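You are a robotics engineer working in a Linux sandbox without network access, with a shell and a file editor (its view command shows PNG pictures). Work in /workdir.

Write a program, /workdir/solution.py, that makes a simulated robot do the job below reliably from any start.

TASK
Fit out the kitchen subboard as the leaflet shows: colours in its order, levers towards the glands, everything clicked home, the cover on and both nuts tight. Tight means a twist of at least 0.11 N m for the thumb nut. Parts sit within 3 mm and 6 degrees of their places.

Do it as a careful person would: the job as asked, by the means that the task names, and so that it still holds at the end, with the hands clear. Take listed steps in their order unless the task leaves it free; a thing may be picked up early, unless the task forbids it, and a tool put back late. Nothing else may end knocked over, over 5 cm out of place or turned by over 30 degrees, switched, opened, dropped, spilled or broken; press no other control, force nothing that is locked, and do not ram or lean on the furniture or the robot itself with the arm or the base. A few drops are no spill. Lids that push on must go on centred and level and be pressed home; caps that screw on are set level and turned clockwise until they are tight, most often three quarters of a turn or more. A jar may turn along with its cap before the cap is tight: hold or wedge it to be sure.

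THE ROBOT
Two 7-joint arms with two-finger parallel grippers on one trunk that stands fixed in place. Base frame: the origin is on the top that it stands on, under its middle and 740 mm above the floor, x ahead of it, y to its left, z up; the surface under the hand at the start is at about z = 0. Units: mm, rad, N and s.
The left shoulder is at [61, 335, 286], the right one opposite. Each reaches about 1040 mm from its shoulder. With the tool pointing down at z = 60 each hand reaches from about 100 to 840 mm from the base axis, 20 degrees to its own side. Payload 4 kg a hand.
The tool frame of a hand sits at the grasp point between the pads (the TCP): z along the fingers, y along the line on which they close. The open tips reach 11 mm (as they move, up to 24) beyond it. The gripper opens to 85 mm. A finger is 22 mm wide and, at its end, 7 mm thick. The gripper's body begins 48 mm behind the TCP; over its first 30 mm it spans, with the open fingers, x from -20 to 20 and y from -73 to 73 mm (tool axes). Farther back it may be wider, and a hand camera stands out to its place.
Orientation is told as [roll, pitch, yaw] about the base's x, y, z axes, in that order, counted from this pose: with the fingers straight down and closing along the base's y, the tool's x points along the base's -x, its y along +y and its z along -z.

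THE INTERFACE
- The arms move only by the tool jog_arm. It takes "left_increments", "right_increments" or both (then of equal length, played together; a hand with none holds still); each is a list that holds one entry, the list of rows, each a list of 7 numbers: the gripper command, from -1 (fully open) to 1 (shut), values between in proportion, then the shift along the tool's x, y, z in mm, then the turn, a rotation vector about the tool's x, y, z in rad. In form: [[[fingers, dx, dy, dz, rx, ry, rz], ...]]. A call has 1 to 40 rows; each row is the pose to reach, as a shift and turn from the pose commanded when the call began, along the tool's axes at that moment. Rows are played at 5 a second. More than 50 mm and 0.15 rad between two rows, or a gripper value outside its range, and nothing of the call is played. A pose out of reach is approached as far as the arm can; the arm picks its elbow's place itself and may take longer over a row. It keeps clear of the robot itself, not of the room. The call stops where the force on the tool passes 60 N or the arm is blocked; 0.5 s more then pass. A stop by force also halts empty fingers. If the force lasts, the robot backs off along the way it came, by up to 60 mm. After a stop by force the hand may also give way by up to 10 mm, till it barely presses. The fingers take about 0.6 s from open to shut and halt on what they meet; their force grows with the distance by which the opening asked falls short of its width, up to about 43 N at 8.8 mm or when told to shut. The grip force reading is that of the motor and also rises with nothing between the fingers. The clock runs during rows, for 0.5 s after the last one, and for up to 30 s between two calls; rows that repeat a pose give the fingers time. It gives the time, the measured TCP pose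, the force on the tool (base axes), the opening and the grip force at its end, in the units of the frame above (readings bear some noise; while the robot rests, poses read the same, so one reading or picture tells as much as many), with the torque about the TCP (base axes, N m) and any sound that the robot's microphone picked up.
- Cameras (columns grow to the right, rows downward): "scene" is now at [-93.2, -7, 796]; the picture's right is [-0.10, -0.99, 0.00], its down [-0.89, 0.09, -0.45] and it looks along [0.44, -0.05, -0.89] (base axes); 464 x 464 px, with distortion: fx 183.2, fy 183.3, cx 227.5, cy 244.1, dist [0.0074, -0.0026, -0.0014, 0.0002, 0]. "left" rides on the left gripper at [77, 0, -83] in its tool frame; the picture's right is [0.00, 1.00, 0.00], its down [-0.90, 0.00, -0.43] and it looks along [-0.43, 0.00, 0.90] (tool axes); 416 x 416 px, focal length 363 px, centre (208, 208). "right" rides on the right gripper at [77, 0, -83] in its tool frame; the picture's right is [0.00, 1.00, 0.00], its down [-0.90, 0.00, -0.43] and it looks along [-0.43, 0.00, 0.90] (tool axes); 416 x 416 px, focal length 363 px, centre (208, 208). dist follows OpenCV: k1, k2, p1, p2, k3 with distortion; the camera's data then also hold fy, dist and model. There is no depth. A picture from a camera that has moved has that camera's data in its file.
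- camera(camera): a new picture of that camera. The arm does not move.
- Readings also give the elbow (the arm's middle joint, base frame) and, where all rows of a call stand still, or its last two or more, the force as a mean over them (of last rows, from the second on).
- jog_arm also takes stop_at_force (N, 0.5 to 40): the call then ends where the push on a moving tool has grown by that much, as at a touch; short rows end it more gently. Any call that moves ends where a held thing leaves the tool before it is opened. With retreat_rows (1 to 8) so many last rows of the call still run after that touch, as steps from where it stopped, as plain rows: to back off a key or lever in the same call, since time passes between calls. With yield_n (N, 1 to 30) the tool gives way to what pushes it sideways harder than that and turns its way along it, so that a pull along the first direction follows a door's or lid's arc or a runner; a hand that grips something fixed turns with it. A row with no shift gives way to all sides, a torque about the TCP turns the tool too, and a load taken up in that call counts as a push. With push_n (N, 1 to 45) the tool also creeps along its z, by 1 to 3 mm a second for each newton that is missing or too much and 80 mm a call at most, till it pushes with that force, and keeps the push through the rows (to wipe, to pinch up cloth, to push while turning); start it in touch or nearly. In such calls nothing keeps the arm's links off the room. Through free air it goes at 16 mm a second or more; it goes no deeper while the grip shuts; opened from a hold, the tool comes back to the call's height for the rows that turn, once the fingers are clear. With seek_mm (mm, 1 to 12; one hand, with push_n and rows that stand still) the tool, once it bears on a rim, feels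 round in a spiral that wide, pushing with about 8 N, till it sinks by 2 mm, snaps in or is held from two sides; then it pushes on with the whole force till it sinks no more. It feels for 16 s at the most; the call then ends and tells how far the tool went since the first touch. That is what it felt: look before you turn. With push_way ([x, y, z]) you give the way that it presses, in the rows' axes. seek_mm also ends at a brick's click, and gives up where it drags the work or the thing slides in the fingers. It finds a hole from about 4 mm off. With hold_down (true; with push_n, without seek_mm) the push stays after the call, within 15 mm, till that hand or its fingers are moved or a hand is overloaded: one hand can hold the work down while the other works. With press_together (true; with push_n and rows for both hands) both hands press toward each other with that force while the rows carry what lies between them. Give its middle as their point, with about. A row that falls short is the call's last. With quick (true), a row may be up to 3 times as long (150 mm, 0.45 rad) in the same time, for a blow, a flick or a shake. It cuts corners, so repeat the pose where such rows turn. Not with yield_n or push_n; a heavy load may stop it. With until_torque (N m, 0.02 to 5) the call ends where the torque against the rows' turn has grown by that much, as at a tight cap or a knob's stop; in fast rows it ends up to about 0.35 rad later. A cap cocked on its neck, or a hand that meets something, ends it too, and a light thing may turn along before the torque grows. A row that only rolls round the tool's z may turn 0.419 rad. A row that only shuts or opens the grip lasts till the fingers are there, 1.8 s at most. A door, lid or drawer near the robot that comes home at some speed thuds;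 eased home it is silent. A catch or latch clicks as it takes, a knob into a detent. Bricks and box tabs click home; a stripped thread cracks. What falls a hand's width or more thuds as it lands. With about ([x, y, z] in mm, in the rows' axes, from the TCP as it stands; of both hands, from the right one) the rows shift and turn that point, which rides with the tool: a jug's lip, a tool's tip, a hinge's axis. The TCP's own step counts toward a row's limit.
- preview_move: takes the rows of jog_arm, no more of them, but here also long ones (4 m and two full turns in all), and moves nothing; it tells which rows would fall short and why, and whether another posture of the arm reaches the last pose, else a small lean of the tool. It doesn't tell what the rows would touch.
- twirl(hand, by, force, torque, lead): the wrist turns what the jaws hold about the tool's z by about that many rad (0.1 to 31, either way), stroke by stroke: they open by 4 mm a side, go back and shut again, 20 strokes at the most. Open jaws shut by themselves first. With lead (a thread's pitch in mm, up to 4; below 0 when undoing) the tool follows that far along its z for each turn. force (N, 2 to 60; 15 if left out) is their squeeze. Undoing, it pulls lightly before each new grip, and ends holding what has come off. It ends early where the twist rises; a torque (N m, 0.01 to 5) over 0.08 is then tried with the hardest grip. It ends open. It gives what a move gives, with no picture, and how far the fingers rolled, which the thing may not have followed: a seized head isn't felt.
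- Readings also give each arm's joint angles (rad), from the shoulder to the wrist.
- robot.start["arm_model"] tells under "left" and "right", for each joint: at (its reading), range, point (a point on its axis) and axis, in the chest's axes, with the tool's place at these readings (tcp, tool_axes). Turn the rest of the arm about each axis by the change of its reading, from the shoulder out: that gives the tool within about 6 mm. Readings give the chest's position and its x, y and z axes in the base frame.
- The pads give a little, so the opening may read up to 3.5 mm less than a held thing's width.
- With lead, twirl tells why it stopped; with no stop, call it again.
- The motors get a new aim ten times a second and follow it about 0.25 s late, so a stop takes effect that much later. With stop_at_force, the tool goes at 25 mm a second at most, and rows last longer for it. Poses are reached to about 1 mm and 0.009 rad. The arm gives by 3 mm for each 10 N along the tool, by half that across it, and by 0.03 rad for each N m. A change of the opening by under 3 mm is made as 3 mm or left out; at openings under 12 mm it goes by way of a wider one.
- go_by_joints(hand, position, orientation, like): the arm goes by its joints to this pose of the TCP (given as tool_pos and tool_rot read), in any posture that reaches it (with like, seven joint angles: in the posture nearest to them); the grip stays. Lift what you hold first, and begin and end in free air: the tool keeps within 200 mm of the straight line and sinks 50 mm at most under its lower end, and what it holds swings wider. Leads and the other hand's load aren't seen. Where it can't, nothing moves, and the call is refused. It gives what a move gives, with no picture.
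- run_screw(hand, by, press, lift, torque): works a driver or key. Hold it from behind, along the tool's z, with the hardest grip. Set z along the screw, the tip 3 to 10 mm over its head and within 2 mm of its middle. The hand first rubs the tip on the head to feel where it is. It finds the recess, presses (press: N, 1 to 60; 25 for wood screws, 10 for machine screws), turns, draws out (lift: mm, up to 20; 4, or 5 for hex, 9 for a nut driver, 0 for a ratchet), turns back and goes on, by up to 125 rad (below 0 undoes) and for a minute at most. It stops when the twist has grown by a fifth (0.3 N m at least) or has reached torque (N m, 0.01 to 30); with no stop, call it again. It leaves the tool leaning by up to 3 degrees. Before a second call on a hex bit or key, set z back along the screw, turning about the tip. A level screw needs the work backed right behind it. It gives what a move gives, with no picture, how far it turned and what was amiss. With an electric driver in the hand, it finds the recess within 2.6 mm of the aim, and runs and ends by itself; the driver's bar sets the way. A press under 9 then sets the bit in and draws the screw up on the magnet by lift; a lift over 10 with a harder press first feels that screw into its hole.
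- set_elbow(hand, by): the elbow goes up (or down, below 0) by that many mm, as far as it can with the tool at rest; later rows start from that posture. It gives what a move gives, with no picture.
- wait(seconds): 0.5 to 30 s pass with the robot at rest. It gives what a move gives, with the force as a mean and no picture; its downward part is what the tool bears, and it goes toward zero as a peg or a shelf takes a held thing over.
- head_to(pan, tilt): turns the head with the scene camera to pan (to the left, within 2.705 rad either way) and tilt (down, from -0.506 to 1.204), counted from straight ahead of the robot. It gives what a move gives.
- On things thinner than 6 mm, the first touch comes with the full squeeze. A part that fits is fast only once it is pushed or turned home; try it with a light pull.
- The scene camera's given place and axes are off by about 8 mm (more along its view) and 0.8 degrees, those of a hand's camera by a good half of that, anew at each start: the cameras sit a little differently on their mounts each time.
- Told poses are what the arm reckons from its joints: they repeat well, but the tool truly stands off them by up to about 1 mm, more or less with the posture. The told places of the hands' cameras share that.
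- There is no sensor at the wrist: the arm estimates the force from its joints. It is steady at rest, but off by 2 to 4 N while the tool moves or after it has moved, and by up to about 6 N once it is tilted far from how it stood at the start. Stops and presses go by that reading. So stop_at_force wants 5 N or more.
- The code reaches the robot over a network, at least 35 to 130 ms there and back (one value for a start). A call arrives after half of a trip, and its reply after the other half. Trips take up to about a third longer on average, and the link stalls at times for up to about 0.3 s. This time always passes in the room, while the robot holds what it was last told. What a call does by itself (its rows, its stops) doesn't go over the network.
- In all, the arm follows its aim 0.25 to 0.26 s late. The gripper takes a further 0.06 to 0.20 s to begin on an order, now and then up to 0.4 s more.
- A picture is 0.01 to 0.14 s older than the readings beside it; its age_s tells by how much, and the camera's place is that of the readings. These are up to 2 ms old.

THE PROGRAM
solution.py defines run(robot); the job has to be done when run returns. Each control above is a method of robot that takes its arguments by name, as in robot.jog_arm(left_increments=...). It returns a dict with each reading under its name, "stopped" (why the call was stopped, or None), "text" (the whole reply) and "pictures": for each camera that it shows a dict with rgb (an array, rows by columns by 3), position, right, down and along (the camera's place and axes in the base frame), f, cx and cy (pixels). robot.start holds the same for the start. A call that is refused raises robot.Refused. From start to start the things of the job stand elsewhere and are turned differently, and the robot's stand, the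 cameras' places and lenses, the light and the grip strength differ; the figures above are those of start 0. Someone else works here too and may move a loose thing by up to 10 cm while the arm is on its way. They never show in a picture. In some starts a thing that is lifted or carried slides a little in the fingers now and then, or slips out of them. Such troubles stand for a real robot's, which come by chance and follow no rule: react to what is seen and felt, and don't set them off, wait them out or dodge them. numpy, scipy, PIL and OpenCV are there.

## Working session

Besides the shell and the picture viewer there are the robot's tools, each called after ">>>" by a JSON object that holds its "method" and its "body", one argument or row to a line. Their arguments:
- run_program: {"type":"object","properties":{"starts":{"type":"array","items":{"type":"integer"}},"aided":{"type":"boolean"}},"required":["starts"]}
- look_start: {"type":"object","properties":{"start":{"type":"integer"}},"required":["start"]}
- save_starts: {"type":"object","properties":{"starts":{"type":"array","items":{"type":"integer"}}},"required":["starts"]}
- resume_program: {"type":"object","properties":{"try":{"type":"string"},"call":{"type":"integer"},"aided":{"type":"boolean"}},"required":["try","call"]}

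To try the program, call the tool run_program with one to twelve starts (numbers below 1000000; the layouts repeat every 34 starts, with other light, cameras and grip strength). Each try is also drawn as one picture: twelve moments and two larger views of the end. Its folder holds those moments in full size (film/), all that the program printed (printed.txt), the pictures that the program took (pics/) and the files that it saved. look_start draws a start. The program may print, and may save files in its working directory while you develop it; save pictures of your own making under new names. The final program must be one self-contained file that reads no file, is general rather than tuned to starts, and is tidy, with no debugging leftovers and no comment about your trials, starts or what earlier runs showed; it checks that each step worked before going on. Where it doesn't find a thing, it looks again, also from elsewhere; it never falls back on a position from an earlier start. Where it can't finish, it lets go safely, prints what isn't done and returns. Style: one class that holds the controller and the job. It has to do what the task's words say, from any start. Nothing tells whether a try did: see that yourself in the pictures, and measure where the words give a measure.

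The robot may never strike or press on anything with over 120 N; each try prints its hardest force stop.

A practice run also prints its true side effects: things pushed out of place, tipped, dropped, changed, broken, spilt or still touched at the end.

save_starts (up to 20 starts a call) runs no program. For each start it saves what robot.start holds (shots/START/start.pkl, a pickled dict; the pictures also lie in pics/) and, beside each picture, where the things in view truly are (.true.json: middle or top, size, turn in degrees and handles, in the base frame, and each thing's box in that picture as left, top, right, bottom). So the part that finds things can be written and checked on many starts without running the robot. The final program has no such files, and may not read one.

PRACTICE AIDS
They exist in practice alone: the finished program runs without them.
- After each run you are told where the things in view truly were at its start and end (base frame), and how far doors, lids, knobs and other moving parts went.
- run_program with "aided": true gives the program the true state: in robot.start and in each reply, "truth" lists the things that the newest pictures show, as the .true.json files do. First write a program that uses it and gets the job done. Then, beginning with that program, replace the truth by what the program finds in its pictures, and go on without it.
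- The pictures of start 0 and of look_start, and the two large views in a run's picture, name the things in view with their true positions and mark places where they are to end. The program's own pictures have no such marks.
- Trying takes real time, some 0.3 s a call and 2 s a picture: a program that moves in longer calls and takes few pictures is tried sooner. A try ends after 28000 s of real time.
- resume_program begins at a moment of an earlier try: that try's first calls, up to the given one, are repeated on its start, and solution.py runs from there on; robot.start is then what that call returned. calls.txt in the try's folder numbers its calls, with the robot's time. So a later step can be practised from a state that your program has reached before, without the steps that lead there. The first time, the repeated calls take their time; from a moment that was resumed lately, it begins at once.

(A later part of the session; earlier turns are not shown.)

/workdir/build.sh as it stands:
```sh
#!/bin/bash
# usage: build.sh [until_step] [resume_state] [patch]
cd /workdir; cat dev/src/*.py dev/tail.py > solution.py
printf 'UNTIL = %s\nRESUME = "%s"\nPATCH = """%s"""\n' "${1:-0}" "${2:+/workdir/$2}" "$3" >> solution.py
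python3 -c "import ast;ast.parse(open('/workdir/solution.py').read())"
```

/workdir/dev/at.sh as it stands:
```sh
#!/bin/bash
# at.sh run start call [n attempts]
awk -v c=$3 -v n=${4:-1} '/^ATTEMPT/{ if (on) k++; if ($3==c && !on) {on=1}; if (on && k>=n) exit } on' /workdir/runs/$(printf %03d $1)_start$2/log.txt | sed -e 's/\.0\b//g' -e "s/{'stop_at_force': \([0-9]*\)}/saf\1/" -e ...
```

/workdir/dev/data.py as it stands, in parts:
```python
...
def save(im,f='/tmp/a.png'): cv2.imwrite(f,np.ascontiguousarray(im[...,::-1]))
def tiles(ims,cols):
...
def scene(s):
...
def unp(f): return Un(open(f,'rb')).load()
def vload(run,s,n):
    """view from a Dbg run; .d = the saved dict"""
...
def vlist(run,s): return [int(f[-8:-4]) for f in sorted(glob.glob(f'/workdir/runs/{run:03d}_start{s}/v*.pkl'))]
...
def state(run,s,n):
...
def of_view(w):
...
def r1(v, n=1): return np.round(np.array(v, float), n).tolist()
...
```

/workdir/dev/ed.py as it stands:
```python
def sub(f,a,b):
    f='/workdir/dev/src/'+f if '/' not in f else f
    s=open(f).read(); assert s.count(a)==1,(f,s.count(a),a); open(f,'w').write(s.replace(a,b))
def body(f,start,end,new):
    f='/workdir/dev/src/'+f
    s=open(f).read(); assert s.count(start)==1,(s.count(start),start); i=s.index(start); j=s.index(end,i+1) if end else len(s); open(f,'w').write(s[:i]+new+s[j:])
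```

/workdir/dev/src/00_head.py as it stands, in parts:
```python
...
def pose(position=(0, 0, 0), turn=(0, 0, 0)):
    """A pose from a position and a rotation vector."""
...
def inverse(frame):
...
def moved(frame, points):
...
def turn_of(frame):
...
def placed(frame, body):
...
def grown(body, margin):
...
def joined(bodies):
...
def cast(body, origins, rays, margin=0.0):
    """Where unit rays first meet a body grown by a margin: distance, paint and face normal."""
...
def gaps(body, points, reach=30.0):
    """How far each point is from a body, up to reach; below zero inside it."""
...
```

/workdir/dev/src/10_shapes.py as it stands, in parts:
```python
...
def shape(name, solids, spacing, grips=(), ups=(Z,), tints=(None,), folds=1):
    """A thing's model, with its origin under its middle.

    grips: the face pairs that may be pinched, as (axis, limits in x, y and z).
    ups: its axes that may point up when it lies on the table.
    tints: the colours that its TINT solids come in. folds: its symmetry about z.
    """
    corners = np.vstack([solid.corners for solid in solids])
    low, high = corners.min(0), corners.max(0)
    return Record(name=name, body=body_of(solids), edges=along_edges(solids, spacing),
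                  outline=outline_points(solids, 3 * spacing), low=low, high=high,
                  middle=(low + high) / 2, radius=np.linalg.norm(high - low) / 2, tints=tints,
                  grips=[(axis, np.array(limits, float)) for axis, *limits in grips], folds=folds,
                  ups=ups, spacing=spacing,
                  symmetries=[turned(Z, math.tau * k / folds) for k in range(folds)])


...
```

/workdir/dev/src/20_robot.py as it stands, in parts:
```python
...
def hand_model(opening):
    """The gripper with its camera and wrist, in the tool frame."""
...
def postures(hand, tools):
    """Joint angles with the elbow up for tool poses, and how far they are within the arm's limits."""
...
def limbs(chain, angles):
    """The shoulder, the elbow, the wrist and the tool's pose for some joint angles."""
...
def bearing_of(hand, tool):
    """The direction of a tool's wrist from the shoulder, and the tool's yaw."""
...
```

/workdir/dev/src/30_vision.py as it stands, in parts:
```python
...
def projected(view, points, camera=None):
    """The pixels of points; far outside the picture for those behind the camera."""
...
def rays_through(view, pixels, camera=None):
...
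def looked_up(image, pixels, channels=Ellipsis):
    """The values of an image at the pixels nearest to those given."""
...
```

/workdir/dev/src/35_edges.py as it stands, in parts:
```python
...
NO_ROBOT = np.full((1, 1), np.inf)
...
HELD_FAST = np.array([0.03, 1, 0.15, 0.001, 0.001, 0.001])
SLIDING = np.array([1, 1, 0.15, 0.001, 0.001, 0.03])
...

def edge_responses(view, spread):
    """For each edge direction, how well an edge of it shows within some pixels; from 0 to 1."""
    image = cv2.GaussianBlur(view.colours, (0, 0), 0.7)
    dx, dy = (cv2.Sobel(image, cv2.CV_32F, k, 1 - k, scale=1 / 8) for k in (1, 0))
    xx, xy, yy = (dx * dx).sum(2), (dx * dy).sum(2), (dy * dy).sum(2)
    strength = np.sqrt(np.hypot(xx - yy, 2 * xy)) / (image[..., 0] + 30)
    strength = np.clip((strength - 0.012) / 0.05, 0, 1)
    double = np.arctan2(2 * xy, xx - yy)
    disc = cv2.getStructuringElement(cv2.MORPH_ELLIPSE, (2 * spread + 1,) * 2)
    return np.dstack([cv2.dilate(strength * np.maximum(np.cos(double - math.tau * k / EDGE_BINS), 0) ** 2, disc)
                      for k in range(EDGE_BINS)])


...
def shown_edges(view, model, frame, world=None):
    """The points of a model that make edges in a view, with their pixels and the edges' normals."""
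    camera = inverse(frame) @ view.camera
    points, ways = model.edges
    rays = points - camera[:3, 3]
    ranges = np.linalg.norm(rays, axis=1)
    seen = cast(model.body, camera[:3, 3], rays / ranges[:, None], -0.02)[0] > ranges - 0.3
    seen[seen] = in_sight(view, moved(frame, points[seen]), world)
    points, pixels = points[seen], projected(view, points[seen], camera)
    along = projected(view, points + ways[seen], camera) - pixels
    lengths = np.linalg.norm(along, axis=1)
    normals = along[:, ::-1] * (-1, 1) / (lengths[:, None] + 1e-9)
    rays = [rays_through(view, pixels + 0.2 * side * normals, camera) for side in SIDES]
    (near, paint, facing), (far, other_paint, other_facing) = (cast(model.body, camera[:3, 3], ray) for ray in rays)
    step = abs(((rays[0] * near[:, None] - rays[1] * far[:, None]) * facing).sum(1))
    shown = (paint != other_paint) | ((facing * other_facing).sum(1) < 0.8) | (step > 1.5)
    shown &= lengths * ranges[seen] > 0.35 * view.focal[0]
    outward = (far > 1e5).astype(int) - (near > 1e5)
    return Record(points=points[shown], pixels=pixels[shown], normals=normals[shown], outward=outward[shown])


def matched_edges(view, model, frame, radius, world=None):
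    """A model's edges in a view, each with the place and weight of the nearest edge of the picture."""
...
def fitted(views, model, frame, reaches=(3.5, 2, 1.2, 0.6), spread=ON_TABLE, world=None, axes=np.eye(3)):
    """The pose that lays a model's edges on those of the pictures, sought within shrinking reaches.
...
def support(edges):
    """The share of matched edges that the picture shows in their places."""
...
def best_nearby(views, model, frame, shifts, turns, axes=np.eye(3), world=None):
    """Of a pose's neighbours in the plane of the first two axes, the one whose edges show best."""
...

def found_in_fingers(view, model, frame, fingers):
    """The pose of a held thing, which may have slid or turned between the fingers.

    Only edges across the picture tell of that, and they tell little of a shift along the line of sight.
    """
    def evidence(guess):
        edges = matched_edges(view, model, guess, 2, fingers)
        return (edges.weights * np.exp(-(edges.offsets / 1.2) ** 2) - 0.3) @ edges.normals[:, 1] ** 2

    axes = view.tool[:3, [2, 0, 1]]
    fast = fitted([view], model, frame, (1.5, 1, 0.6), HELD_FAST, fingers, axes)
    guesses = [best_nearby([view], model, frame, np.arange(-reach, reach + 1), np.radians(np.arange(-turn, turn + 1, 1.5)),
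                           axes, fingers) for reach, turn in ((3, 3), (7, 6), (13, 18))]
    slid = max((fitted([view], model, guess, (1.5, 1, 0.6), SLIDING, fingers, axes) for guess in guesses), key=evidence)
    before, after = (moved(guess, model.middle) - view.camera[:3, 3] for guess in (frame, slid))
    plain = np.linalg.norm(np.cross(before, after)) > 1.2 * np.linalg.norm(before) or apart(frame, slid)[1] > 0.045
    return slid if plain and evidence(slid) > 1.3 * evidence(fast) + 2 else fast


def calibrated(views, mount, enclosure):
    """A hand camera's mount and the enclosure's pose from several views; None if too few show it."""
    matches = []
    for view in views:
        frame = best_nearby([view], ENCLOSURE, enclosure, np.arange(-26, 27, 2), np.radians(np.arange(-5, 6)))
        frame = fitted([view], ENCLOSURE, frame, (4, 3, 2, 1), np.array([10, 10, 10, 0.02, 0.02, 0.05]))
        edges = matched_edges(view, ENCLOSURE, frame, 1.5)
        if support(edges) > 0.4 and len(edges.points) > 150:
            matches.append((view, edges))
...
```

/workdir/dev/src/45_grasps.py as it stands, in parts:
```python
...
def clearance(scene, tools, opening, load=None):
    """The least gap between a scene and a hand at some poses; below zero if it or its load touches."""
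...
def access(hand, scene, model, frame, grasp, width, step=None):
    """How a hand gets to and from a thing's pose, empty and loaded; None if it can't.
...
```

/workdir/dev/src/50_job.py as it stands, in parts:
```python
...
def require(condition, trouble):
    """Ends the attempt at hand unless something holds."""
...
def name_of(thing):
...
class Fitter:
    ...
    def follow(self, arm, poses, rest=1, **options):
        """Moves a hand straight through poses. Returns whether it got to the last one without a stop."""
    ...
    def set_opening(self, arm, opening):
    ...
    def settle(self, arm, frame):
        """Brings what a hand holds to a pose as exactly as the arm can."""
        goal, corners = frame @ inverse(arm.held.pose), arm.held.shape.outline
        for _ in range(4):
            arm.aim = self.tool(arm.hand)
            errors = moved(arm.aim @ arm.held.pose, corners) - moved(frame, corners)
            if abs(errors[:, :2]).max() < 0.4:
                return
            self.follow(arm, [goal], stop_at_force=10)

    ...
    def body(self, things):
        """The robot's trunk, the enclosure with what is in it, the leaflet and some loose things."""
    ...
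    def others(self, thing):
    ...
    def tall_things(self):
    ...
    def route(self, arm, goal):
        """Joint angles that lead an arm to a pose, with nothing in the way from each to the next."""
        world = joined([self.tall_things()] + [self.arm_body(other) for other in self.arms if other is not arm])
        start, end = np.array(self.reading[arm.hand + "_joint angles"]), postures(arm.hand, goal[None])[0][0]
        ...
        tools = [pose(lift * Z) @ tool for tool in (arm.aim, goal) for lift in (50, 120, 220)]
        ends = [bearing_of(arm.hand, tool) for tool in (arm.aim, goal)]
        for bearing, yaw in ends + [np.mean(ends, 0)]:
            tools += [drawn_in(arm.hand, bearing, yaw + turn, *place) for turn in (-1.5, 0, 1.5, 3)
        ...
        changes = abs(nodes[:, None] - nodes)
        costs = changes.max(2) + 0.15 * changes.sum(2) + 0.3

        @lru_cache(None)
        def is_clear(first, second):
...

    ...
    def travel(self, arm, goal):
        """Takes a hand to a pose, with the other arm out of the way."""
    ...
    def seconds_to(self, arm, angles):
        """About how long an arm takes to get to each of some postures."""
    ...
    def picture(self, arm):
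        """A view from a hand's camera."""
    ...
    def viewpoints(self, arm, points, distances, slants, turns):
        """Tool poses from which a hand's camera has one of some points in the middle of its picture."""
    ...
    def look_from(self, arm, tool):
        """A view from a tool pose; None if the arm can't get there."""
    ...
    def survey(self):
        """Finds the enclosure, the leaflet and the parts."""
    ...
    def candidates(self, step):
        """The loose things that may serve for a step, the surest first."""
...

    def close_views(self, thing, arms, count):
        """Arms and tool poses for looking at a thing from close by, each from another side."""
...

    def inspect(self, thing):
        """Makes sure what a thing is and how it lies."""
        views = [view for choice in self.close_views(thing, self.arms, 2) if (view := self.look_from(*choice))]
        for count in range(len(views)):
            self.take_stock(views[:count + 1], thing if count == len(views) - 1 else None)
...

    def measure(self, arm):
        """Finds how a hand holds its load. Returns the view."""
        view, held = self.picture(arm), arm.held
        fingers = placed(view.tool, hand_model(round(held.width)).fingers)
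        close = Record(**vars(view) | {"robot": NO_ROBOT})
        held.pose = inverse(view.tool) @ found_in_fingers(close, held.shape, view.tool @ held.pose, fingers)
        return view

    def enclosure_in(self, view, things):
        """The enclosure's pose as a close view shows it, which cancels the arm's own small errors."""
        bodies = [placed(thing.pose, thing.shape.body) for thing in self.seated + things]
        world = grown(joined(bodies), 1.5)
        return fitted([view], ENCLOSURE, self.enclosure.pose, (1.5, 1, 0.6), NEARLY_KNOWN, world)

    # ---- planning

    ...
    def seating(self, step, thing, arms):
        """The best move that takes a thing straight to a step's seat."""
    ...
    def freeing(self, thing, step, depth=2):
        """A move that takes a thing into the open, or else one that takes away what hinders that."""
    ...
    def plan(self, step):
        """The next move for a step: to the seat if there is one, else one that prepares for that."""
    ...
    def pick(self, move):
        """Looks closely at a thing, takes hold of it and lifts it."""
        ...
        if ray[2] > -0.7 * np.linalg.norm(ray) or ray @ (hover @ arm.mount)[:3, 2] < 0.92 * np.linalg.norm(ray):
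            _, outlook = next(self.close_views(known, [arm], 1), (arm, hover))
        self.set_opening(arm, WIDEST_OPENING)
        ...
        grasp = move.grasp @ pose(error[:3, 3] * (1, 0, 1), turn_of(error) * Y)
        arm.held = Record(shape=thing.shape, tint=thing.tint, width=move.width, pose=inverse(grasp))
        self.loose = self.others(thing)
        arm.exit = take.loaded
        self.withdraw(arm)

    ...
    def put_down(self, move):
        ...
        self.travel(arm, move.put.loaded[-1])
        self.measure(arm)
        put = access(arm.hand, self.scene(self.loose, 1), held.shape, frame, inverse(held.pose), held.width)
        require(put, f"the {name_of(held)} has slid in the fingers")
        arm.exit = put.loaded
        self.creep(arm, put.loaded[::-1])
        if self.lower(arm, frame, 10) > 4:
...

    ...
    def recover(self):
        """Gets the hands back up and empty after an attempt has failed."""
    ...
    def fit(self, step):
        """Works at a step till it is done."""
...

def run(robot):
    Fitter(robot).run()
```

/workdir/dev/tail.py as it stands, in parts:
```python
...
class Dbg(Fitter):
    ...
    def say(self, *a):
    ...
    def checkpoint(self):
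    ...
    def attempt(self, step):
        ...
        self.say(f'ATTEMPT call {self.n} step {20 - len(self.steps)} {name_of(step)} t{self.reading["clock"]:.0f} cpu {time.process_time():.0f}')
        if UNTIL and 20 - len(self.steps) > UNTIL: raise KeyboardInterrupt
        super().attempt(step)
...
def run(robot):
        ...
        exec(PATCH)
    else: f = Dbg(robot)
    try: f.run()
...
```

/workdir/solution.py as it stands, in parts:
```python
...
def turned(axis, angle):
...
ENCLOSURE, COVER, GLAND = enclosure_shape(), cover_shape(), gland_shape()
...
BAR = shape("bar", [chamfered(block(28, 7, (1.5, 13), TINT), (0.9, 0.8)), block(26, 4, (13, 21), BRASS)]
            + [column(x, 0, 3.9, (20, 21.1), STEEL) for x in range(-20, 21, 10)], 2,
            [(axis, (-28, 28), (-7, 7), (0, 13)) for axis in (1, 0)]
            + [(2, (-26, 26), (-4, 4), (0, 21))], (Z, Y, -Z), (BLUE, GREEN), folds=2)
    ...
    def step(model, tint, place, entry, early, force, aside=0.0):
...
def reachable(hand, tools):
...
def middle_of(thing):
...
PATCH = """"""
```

```bash
cd /workdir; W=130 dev/at.sh 16 7 100 4 | grep -v "settle" | head -100; cd dev; python3 -c "
from data import *
for n in vlist(16,7)[-14:]:
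    d=unp(f'/workdir/runs/016_start7/v{n:04d}.pkl'); print(n,[(t['centre'],t['yaw'],t['tilt']) for t in d['truth'] if 'earth' in t['name']], end='; ')
print(d['enc'].pose[:3,3])"
```

```text
ATTEMPT call 100 step 1 green bar t305 cpu 118
 PICK left green bar@[536.3,434,7.1] yaw45 up[0,1,0] s0.71 w56 tilt 30>60 cost 108 open 72 to [-13,-240,2]
 101 t310 l go_ -> [538.8,304.2,200] F [1,-1,-2] w 85.1
 102 t312 l go_ -> [558.7,412.4,127.8] F [-1,0,-2] w 85.1
 103 picture left
 again green bar@[535.8,433.6,7] yaw46 up[0,1,0] s0.71 shift [-0.5,-0.5,0]
 104 t314 l jog 2r [0,0,0] -> [558.6,412.2,127.9] F [-1,0,-2] w 72.5
 105 t319 l jog 7r [31.9,0.6,100.8] saf10 -> [540.8,428.2,24.4] F [0,1,2] w 72.5
 106 t321 l jog 2r [0,0,0] -> [541.7,428,24.6] F [1,-1,1] w 56
 107 t323 l jog 7r [-52.2,0,-91.1] -> [541.8,427.4,130.2] F [-1,-3,-4] w 56
TROUBLE no clear way for the arm was found
 108 t335 l go_ -> [463.5,182.2,379.5] F [1,-2,-2] w 56
 109 t339 l go_ -> [430.3,-153.2,129.2] F [2,1,0] w 56
 110 picture left
 measure shift [-0.18,0.07,0] turn [0,0,0] support 0.72
 111 t344 l jog 7r [48.7,0.5,83.9] saf10 -> [431.1,-153.8,32] F [1,-2,-1] w 56
 112 t346 l jog 2r [8.1,-0.1,13.7] saf7 -> [431.5,-154,24.9] F [0,-2,0] w 56 STOP
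 over [-0.85,-1.34,-0.28] [-0.1,0.3,-0.1]
 113 t347 l jog 2r [0,0,0] -> [431.4,-154,24.8] F [0,-2,-1] w 72.5
 114 t349 l jog 7r [-31.6,-0.4,-100.6] -> [442.6,-133.6,127.7] F [1,-1,-3] w 72.5
ATTEMPT call 114 step 1 green bar t349 cpu 130
 PICK right green bar@[427.3,-159.9,7] yaw150 up[0,1,0] s1.00 w56 tilt 30>60 cost 65 open 72 to [547,-320,2]
 115 t356 l go_ -> [312.7,472.1,339.6] F [1,0,-2] w 72.5
 116 t360 l go_ -> [36,614.1,340.2] F [2,-2,-2] w 72.5
 117 t363 r go_ -> [372.1,-538.5,259.7] F [0,3,0] w 85.1
 118 t366 r go_ -> [442.7,-132.4,127.5] F [1,0,1] w 85.1
 119 picture right
 again green bar@[427.3,-161.1,7] yaw150 up[0,1,0] s1.00 shift [0,-1.2,0]
 120 t369 r jog 2r [0,0,0] -> [442.8,-132.7,127.8] F [1,0,1] w 72
 121 t374 r jog 7r [30.7,0.8,101.3] saf10 -> [431.1,-155,24.3] F [0,1,1] w 72
 122 t376 r jog 2r [0,0,0] -> [431.2,-154.8,24.6] F [0,1,1] w 56
 123 t378 r jog 7r [-52,-0.2,-91.3] -> [431.6,-153.5,130] F [0,1,-1] w 56
 124 t386 r go_ -> [546.2,-331.7,244.6] F [-2,3,-4] w 56
 125 t387 r go_ -> [547.2,-337,124] F [-1,2,-1] w 56
 126 picture right
 measure shift [0.4,-0.16,0.01] turn [0,0,0] support 0.75
TROUBLE the green bar has slid in the fingers
 127 t398 r go_ -> [535.9,-272.4,200] F [-1,2,-1] w 56
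 128 t402 r go_ -> [427.1,-152.5,129] F [1,0,-1] w 56
 129 picture right
 measure shift [0.01,-0.01,0.01] turn [0,0,0] support 0.61
 130 t407 r jog 7r [47.9,0.4,83.8] saf10 -> [427.7,-154,33.1] F [0,1,-1] w 56
 131 t408 r jog 2r [8.3,-0.1,13.9] saf7 -> [427.9,-153.7,24.5] F [0,1,3] w 56 STOP
 over [-0.37,-2.01,-0.6] [0,-0.1,0]
 132 t409 r jog 2r [0,0,0] -> [427.8,-153.7,24.5] F [0,1,2] w 72.8
 133 t411 r jog 7r [-31.7,-0.4,-101.1] -> [426.8,-130.3,127.8] F [2,2,-1] w 72.8
ATTEMPT call 133 step 1 green bar t411 cpu 142
 PICK right green bar@[427.3,-159.9,7] yaw180 up[0,1,0] s1.00 w56 tilt 30>60 cost 61 open 72 to [547,-320,2]
 134 t416 r jog 2r [0,0,0] -> [426.8,-130.3,127.5] F [2,2,-1] w 85.1
 135 t416 r go_ -> [427.6,-129.5,127.6] F [0,2,-2] w 85.1
 136 picture right
 again green bar@[427.7,-160.9,7] yaw180 up[0,1,0] s1.00 shift [0.4,-1,0]
 137 t419 r jog 2r [0,0,0] -> [427.6,-129.4,127.8] F [0,2,-2] w 72.5
 138 t424 r jog 7r [31.7,0.3,100.9] saf10 -> [427.2,-152,24.3] F [1,2,0] w 72.5
 139 t425 r jog 2r [0,0,0] -> [427.3,-151.8,24.6] F [1,2,0] w 56
 140 t427 r jog 7r [-52.9,0.2,-90.8] -> [427.8,-152.5,129.8] F [1,1,-2] w 56
 141 t430 r go_ -> [536.1,-272.3,199.6] F [-1,0,0] w 56
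 142 t435 r go_ -> [547.3,-337.9,124.2] F [-1,0,-2] w 56
 143 picture right
 measure shift [0.6,-0.12,0] turn [0,0,0] support 0.65
 144 t440 r jog 7r [-84,0.5,49.1] saf10 -> [547.9,-336.6,27.2] F [-1,1,0] w 56
 145 t441 r jog 2r [-14.1,-0.1,7.9] saf7 -> [548,-336.4,19.8] F [-1,0,-1] w 56 STOP
 over [-0.37,-1.22,-0.88] [-0.6,-0.1,0]
 146 t443 r jog 2r [0,0,0] -> [548,-336.4,19.7] F [-1,0,-1] w 72.5
 147 t445 r jog 7r [71.5,-0.6,-86.4] -> [547.8,-376.2,124.6] F [-1,3,-3] w 72.5
ATTEMPT call 147 step 1 green bar t445 cpu 147
 PICK right green bar@[547.5,-319.8,10.4] yaw180 up[0,0,1] s1.00 w14 tilt 0>0 cost 11 open 30 SEAT
 148 t447 r jog 2r [0,0,0] -> [547.6,-376.1,124.2] F [-1,3,-3] w 85.1
 149 t453 r go_ -> [465.6,-586.3,200] F [-2,3,1] w 85.1
 150 t456 r go_ -> [548,-319,129.5] F [0,2,0] w 85.1
 151 picture right
 again green bar@[548.4,-318.5,10.4] yaw-180 up[0,0,1] s1.00 shift [0.9,1.3,0]
 152 t458 r jog 2r [0,0,0] -> [547.7,-319.5,129.5] F [0,2,0] w 29.7
 153 t463 r jog 6r [0.5,-0.8,98.2] saf10 -> [547.5,-318.9,31.4] F [0,1,0] w 29.7
 154 t464 r jog 2r [0,0,0] -> [547.5,-318.9,31.4] F [0,1,1] w 14
 155 t466 r jog 7r [0.3,-0.2,-105.1] -> [548.2,-319.4,136.9] F [-1,1,-1] w 14
 156 t467 r go_ -> [539.6,-312.3,200.2] F [0,2,-2] w 14
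 157 t470 r go_ -> [388.9,58.1,136.2] F [1,0,-1] w 0 stopped=stopped (right hand): the held thing left the tool; the commanded pos
TROUBLE the green bar slipped out
172 []; 174 []; 176 []; 178 []; 180 []; 182 []; 184 []; 186 []; 188 []; 190 []; 195 []; 197 []; 199 []; 201 []; [327.04 100.    -0.01]
```

```bash
cd /workdir/dev; python3 -c "
from data import *
ns=[n for n in vlist(16,7) if n>157]; print(ns)
save(tiles([vload(16,7,n).rgb for n in ns[:9]],3))"; ls /workdir/runs/016_start7/film | head -20; grep -n "157\b" /workdir/runs/016_start7/calls.txt | head -3; sed -n 155,160p /workdir/runs/016_start7/calls.txt | cut -c1-400
```

```text
[160, 162, 164, 166, 168, 170, 172, 174, 176, 178, 180, 182, 184, 186, 188, 190, 195, 197, 199, 201]
00_0s.png
01_18s.png
02_45s.png
03_79s.png
04_132s.png
05_164s.png
06_216s.png
07_258s.png
08_321s.png
09_407s.png
10_485s.png
11_609s.png
157:157 470.3 s go_by_joints
155 465.9 s jog_arm
156 467.2 s go_by_joints
157 470.3 s go_by_joints
158 471.9 s jog_arm
159 473.9 s go_by_joints
160 473.9 s camera
```

View /tmp/a.png

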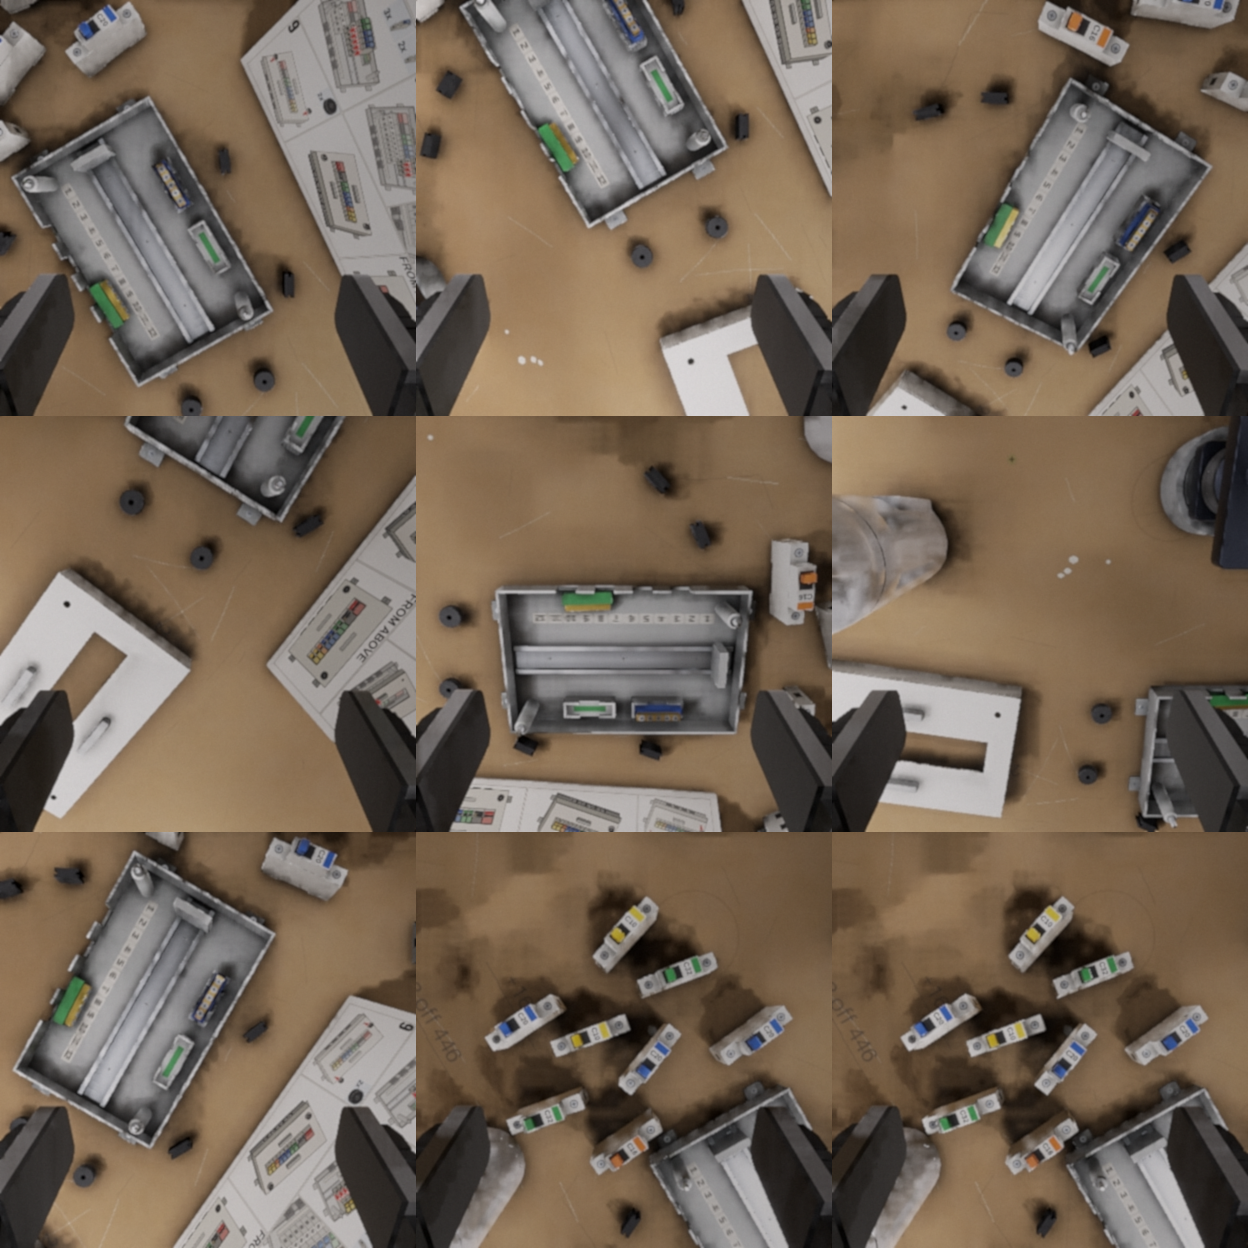

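```bash
cd /workdir
for s in 2 3 9; do awk '/^ATTEMPT/{if (m>2 && seat) print c, p, m; m=0; c=$3; seat=0} /^ PICK/{p=$3" "$4; sub(/@.*/,"",p); seat=/SEAT/} /measure shift/{m++}' runs/016_start$s/log.txt; done; grep -B7 "TROUBLE the blue breaker slipped" runs/016_start2/log.txt | cut -c1-130
cd dev; python3 - <<'E'
from data import *
f=state(16,7,114); w=vload(16,7,126); h=w.d['held']; arm=f.arms[1]
m=f.plan(f.steps[0]); print(r1(m.put.frame[:3,3]), m.put.cost)
sc=f.scene(w.d['loose'],1); g=inverse(pose((0.4,-0.16,0))@h.pose); tool=m.put.frame@g
print(clearance(sc,[tool],h.width), gaps(h.shape.body, moved(g, hand_model(61).points), 2).min(), postures('right',np.array([tool]+m.put.loaded+m.put.empty))[1], moved(tool,hand_model(56).points)[:,2].min(), moved(tool,hand_model(72).points)[:,2].min())
E
```

```text
493 end bracket 3
488 yellow breaker 3
567 end bracket 3
   376 picture right
    again blue breaker@[192.2, 250.6, 37.9] yaw-98 up[-0.0, 0.0, 1.0] s0.59 shift [0.5, -0.7, -0.0]
   377 t913 r jog 2r [0.0, 0.0, 0.0]  -> [191.1, 246.8, 126.9] F [-0.0, -1.0, -0.0] w 61.1
   378 t916 r jog 5r [-0.6, 1.0, 53.6] {'stop_at_force': 10} -> [192.0, 246.3, 73.7] F [0.0, -1.0, -0.0] w 61.1
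   379 t918 r jog 2r [0.0, 0.0, 0.0]  -> [192.0, 246.4, 73.7] F [-0.0, -1.0, 0.0] w 45.0
   380 t919 r jog 7r [-0.1, -0.4, -104.8]  -> [191.7, 246.4, 177.9] F [1.0, 1.0, -2.0] w 45.0
   381 t922 r go_  {'dq': 0.32} -> [343.1, -15.6, 188.8] F [0.0, -1.0, -1.0] w 0.0 stopped=stopped (right hand): the held thing le
TROUBLE the blue breaker slipped out
[547.5, -319.8, 1.9] 1.217119876609053
-0.31886266414437614 2.0 [22.13 23.15 23.15 40.31 22.28 29.03 42.42] -0.31886266414437614 1.8067096219480447
```

```bash
cd /workdir/dev; python3 - <<'E'
from ed import *
# --- learned looks
sub('10_shapes.py','''                  ups=ups, spacing=spacing,
''','''                  ups=ups, spacing=spacing, photographed=False,
''')
sub('35_edges.py','''def edge_responses(view, spread):
    """For each edge direction, how well an edge of it shows within some pixels; from 0 to 1."""
    image = cv2.GaussianBlur(view.colours, (0, 0), 0.7)
    dx, dy = (cv2.Sobel(image, cv2.CV_32F, k, 1 - k, scale=1 / 8) for k in (1, 0))
    xx, xy, yy = (dx * dx).sum(2), (dx * dy).sum(2), (dy * dy).sum(2)
    strength = np.sqrt(np.hypot(xx - yy, 2 * xy)) / (image[..., 0] + 30)
    strength = np.clip((strength - 0.012) / 0.05, 0, 1)
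    double = np.arctan2(2 * xy, xx - yy)
    disc''','''def gradients(view):
    """How clear an edge runs through each pixel, from 0 to 1, and twice the angle of its normal."""
    image = cv2.GaussianBlur(view.colours, (0, 0), 0.7)
    dx, dy = (cv2.Sobel(image, cv2.CV_32F, k, 1 - k, scale=1 / 8) for k in (1, 0))
    xx, xy, yy = (dx * dx).sum(2), (dx * dy).sum(2), (dy * dy).sum(2)
    strength = np.sqrt(np.hypot(xx - yy, 2 * xy)) / (image[..., 0] + 30)
    return np.clip((strength - 0.012) / 0.05, 0, 1), np.arctan2(2 * xy, xx - yy)


def edge_responses(view, spread):
    """For each edge direction, how well an edge of it shows within some pixels; from 0 to 1."""
    strength, double = gradients(view)
    disc''')
sub('35_edges.py','''    shown = (paint != other_paint) | ((facing * other_facing).sum(1) < 0.8) | (step > 1.5)
''','''    shown = (paint != other_paint) | ((facing * other_facing).sum(1) < 0.8) | (step > 1.5) | model.photographed
''')
body('35_edges.py','def found_in_fingers','def calibrated','''def photographed(view, model, frame, world):
    """A model whose edges are those that a close view really shows on it, printed ones included."""
    camera, (strength, double) = inverse(frame) @ view.camera, gradients(view)
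    pixels = np.argwhere(strength > 0.3)[:, ::-1]
    ranges = cast(model.body, camera[:3, 3], rays_through(view, pixels, camera), 0.5)[0]
    some = np.random.default_rng(0).permutation(np.nonzero(ranges < 1e5)[0])[:1500]
    pixels, ranges = pixels[some], ranges[some, None]
    angles = looked_up(double, pixels) / 2
    points, beside = (camera[:3, 3] + ranges * rays_through(view, spots, camera)
                      for spots in (pixels, pixels + np.c_[-np.sin(angles), np.cos(angles)]))
    ways = (beside - points) / np.linalg.norm(beside - points, axis=1)[:, None]
    looks = Record(**vars(model) | {"edges": (points, ways), "photographed": True})
    edges = matched_edges(view, looks, frame, 1.5, world)
    sharp = edges.weights > 0.3
    ranges = np.linalg.norm(edges.points - camera[:3, 3], axis=1)[:, None]
    points = camera[:3, 3] + ranges * rays_through(view, edges.pixels + edges.offsets[:, None] * edges.normals, camera)
    looks.edges = points[sharp], edges.ways[sharp]
    return looks


def found_in_fingers(view, looks, frame, world):
    """The pose of a photographed thing, which may have slid or turned between the fingers since."""
    def evidence(guess):
        edges = matched_edges(view, looks, guess, 2, world)
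        return (edges.weights * np.exp(-edges.offsets ** 2)) @ (0.1 + edges.normals[:, 1] ** 2)

    axes = view.tool[:3, [2, 0, 1]]
    guesses = [best_nearby([view], looks, frame, np.linspace(-reach, reach, 25), np.linspace(-turn, turn, 15), axes, world)
               for reach, turn in ((5, 0.1), (14, 0.35))]
    slid = max((fitted([view], looks, guess, (1.2, 0.8, 0.5), SLIDING, world, axes) for guess in [frame] + guesses),
               key=evidence)
    return slid if evidence(slid) > 1.25 * evidence(frame) + 5 else frame


''')
sub('35_edges.py','''    points, pixels = points[seen], projected(view, points[seen], camera)
    along = projected(view, points + ways[seen], camera) - pixels
''','''    points, ways, pixels = points[seen], ways[seen], projected(view, points[seen], camera)
    along = projected(view, points + ways, camera) - pixels
''')
sub('35_edges.py','''    return Record(points=points[shown], pixels=pixels[shown], normals=normals[shown], outward=outward[shown])''',
'''    return Record(points=points[shown], ways=ways[shown], pixels=pixels[shown], normals=normals[shown],
                  outward=outward[shown])''')
body('50_job.py','    def measure(self, arm):','    def enclosure_in','''    def measure(self, arm):
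        """Finds how a hand holds its load; after the first time, by how it looked then. Returns the view."""
        view, held = self.picture(arm), arm.held
        fingers = placed(view.tool, hand_model(round(held.width)).fingers)
        world, frame = joined([grown(fingers, 0.7), self.body(self.loose)]), view.tool @ held.pose
        close = Record(**vars(view) | {"robot": NO_ROBOT})
        if held.looks:
            frame = found_in_fingers(close, held.looks, frame, world)
        else:
            frame = fitted([close], held.shape, frame, (1.5, 1, 0.6), HELD_FAST, world, view.tool[:3, [2, 0, 1]])
            held.looks = photographed(close, held.shape, frame, world)
        held.pose = inverse(view.tool) @ frame
        return view

''')
sub('50_job.py','''width=move.width, pose=inverse(grasp))
        self.loose = self.others(thing)
        arm.exit = take.loaded
''','''width=move.width, pose=inverse(grasp), looks=None)
        self.loose = self.others(thing)
        arm.exit = take.loaded
        self.measure(arm)
''')
# --- lower routes
sub('50_job.py','''        ends = [bearing_of(arm.hand, tool) for tool in (arm.aim, goal)]
''','''        for share, lift in itertools.product((1 / 3, 1 / 2, 2 / 3), (5, 30)):
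            tool = limbs(arm.chain, start + share * (end - start))[3]
            tools.append(pose((arm.aim + share * (goal - arm.aim) - tool)[2, 3] * Z + lift * Z) @ tool)
        ends = [bearing_of(arm.hand, tool) for tool in (arm.aim, goal)]
''')
sub('50_job.py','''        costs = changes.max(2) + 0.15 * changes.sum(2) + 0.3
''','''        levels = np.array([limbs(arm.chain, row)[3][2, 3] for row in nodes]) * bool(arm.held)
        costs = changes.max(2) + 0.15 * changes.sum(2) + 0.3 + abs(levels[:, None] - levels) / 150
''')
# --- put down
sub('50_job.py','''        self.measure(arm)
        put = access(arm.hand, self.scene(self.loose, 1), held.shape, frame, inverse(held.pose), held.width)
        require(put, f"the {name_of(held)} has slid in the fingers")
''','''        self.measure(arm)
        scene, grasp = self.scene(self.loose, 1), inverse(held.pose)
        ways = (access(arm.hand, scene, held.shape, pose(lift * Z) @ frame, grasp, held.width) for lift in (0, 1.5, 3))
        require(put := next(filter(None, ways), None), f"the {name_of(held)} has slid in the fingers")
''')
sub('50_job.py','''        for _ in range(4):
            arm.aim = self.tool(arm.hand)
            errors = moved(arm.aim @ arm.held.pose, corners) - moved(frame, corners)
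            if abs(errors[:, :2]).max() < 0.4:
''','''        for _ in range(2):
            arm.aim = self.tool(arm.hand)
            errors = moved(arm.aim @ arm.held.pose, corners) - moved(frame, corners)
            if abs(errors[:, :2]).max() < 0.6:
''')
E
cat > t_looks.py <<'E'
from data import *
# use first held picture as reference for later ones
for run in map(int,sys.argv[1:]):
  for D in sorted(glob.glob(f'/workdir/runs/{run:03d}_start*')):
    s=int(D.split('start')[1]); ref=None; n0=0; cnt=0
    for n in vlist(run,s):
        d=unp(D+f'/v{n:04d}.pkl'); h=d['held']
        if not h: ref=None; continue
        w=vload(run,s,n); f=of_view(w); close=Record(**vars(w)|{'robot':NO_ROBOT})
        world=joined([grown(placed(w.tool,hand_model(round(h.width)).fingers),.7),f.body(f.loose)])
        if ref is None:
            fr=fitted([close],h.shape,w.tool@h.pose,(1.5,1,.6),HELD_FAST,world,w.tool[:3,[2,0,1]]); hp=inverse(w.tool)@fr
            ref=photographed(close,h.shape,fr,world); continue
        t0=time.time(); fr=w.tool@hp; g=found_in_fingers(close,ref,fr,world); cnt+=1
        sp=support(matched_edges(close,ref,g,2,world)); dd=inverse(w.tool)@g
        if g is not fr or sp<.45: print(f'{run}:{s}:{n}',name_of(h),len(ref.edges[0]),'sup %.2f'%sp,'was %.2f'%support(matched_edges(close,ref,fr,2,world)),r1(moved(dd,h.shape.middle)-moved(hp,h.shape.middle)),r1(np.degrees(turn_of(dd@inverse(hp)))),'%.1fs'%(time.time()-t0))
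    print(s,cnt)
E
python3 t_looks.py 16
```

```text
16:2:193 gland 556 sup 0.37 was 0.37 [0.0, -0.0, 0.0] [-0.0, -0.0, -0.0] 0.2s
2 16
16:3:559 end bracket 1138 sup 0.43 was 0.43 [-0.0, 0.0, 0.0] [-0.0, -0.0, 0.0] 0.4s
16:3:582 cover 580 sup 0.44 was 0.44 [0.0, -0.0, 0.0] [-0.0, -0.0, 0.0] 0.3s
3 23
7 2
16:9:68 blue bar 1121 sup 0.30 was 0.30 [-0.0, 0.0, -0.0] [0.0, 0.0, -0.0] 0.3s
16:9:507 yellow breaker 943 sup 0.59 was 0.36 [-1.6, 0.0, -0.2] [0.0, -4.7, -0.0] 0.3s
16:9:579 end bracket 1042 sup 0.44 was 0.44 [-0.0, 0.0, -0.0] [-0.0, 0.0, -0.0] 0.4s
16:9:582 end bracket 1042 sup 0.44 was 0.44 [-0.0, 0.0, -0.0] [-0.0, -0.0, 0.0] 0.3s
16:9:597 end bracket 999 sup 0.40 was 0.40 [-0.0, 0.0, -0.0] [0.0, -0.0, 0.0] 0.3s
16:9:612 end bracket 1062 sup 0.41 was 0.41 [-0.0, -0.0, 0.0] [-0.0, -0.0, 0.0] 0.2s
9 22
```

```bash
cd /workdir/dev; python3 - <<'E'
from ed import *
body('50_job.py','    def close_views(self','    def inspect','''    def close_views(self, middle, loose, arms, count, distances=(220, 290, 380)):
        """Arms and tool poses for looking at a point past some things, each from another side."""
        world = self.body(loose)
        choices = [(arm, tool) for arm in arms
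                   for tool in self.viewpoints(arm, [middle], distances, (-0.2, 0.1, 0.3, 0.5, 0.7), 10)]
        cameras = np.array([tool @ arm.mount for arm, tool in choices]).reshape(-1, 4, 4)
        ranges, rays = np.linalg.norm(cameras[:, :3, 3] - middle, axis=1), cameras[:, :3, 2]
        costs = np.array([self.seconds_to(arm, postures(arm.hand, tool[None])[0])[0] for arm, tool in choices])
        costs += ranges / 6 + 60 * rays[:, 2] + 200 * (cast(world, cameras[:, :3, 3], rays, 6)[0] < ranges - 20)
        for _ in choices[:count]:
            best = costs.argmin()
            costs += 50 * np.exp(-(np.linalg.norm(rays - rays[best], axis=1) / 0.35) ** 2)
            yield choices[best]

''')
sub('50_job.py','''        views = [view for choice in self.close_views(thing, self.arms, 2) if (view := self.look_from(*choice))]
''','''        choices = self.close_views(middle_of(thing), self.others(thing), self.arms, 2)
        views = [view for choice in choices if (view := self.look_from(*choice))]
''')
sub('50_job.py','next(self.close_views(known, [arm], 1), (arm, hover))','next(self.close_views(middle_of(known), self.others(known), [arm], 1), (arm, hover))')
s=open('tail.py').read()
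s=s.replace("def run(robot):\n    t = time.time()","""class Drops(Dbg):
    def drop(self, step, rng, over_seat):
        things = self.candidates(step)
        if not things: return
        move = (over_seat and self.seating(step, things[0], self.arms)) or self.freeing(things[0], step)
        if not move: return
        self.pick(move); arm = move.arm; held = arm.held
        for k in range(40):
            if move.step and k == 0: goal = pose(np.r_[rng.uniform(-25, 25, 2), rng.uniform(-30, 0) if step.shape in (BAR, GLAND) else 0]) @ move.put.loaded[-1]
            else:
                goal = turned(Z, rng.uniform(-1, 1)) @ arm.aim; goal[:2, 3] = moved(self.enclosure.pose, (rng.uniform(-110, 110), rng.uniform(-70, 70), 0))[:2]
            if reachable(arm.hand, [goal]) and gaps(self.tall_things(), moved(goal, hand_model(85).sparse)).min() > 25: break
        hover = goal.copy(); hover[2, 3] = max(hover[2, 3], move.put.loaded[-1][2, 3] if move.step else 0)
        self.travel(arm, hover); self.follow(arm, [goal])
        place = moved(arm.aim @ held.pose, held.shape.middle); arm.held = None
        self.set_opening(arm, min(85, held.width + 12)); self.follow(arm, [pose(20 * Z) @ arm.aim])
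        self.say('DROP', self.n, name_of(step).replace(' ', '_'), *r1(place))
        mid = (place + self.enclosure.pose[:3, 3]) / 2; mid[2] = 75 if self.seated else 35
        for choice in self.close_views(mid, self.loose, self.arms, 5, (280, 350)): self.look_from(*choice)
        self.say('DROPPED', self.n); self.checkpoint()
    def run(self):
        self.survey(); S = list(self.steps)
        s = int(os.getcwd().split('start')[-1]) if 'start' in os.getcwd() else int(abs(self.robot.start['left_tool_pos'][0]) * 10)
        rng = np.random.default_rng(s); self.say('MODE', os.getcwd(), s)
        plan = {0: ([], [0, 2, 16, 18, 8]), 1: ([], [1, 2, 16, 18, 6]), 2: (S[6:9], [0, 2, 16, 9]), 3: (S[6:12], [1, 16, 12]), 4: (S[6:16], [16, 2]), 5: (S[17:18], [18, 19]), 6: (S[8:11], [17])}[s % 7]
        if s % 7 == 6: S[8].seat, S[9].seat, S[10].seat = S[8].seat @ pose(-72 * X), S[9].seat @ pose(-72 * X), S[10].seat @ pose(-72 * X)
        self.steps = list(plan[0])
        while self.steps: self.fit(self.steps[0])
        for k in plan[1]:
            self.steps = [S[k]]
            try: self.drop(S[k], rng, True)
            except RuntimeError as e: self.say('TROUBLE', e); self.recover()
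def run(robot):
    t = time.time()""").replace("else: f = Dbg(robot)","else: f = (Drops if PATCH == 'drops' else Dbg)(robot)")
open('tail.py','w').write(s)
E
cd ..; ./build.sh 0 "" drops; sed -i 's/if UNTIL and 20/if UNTIL and 20/' solution.py
```

```text
(no output)
```

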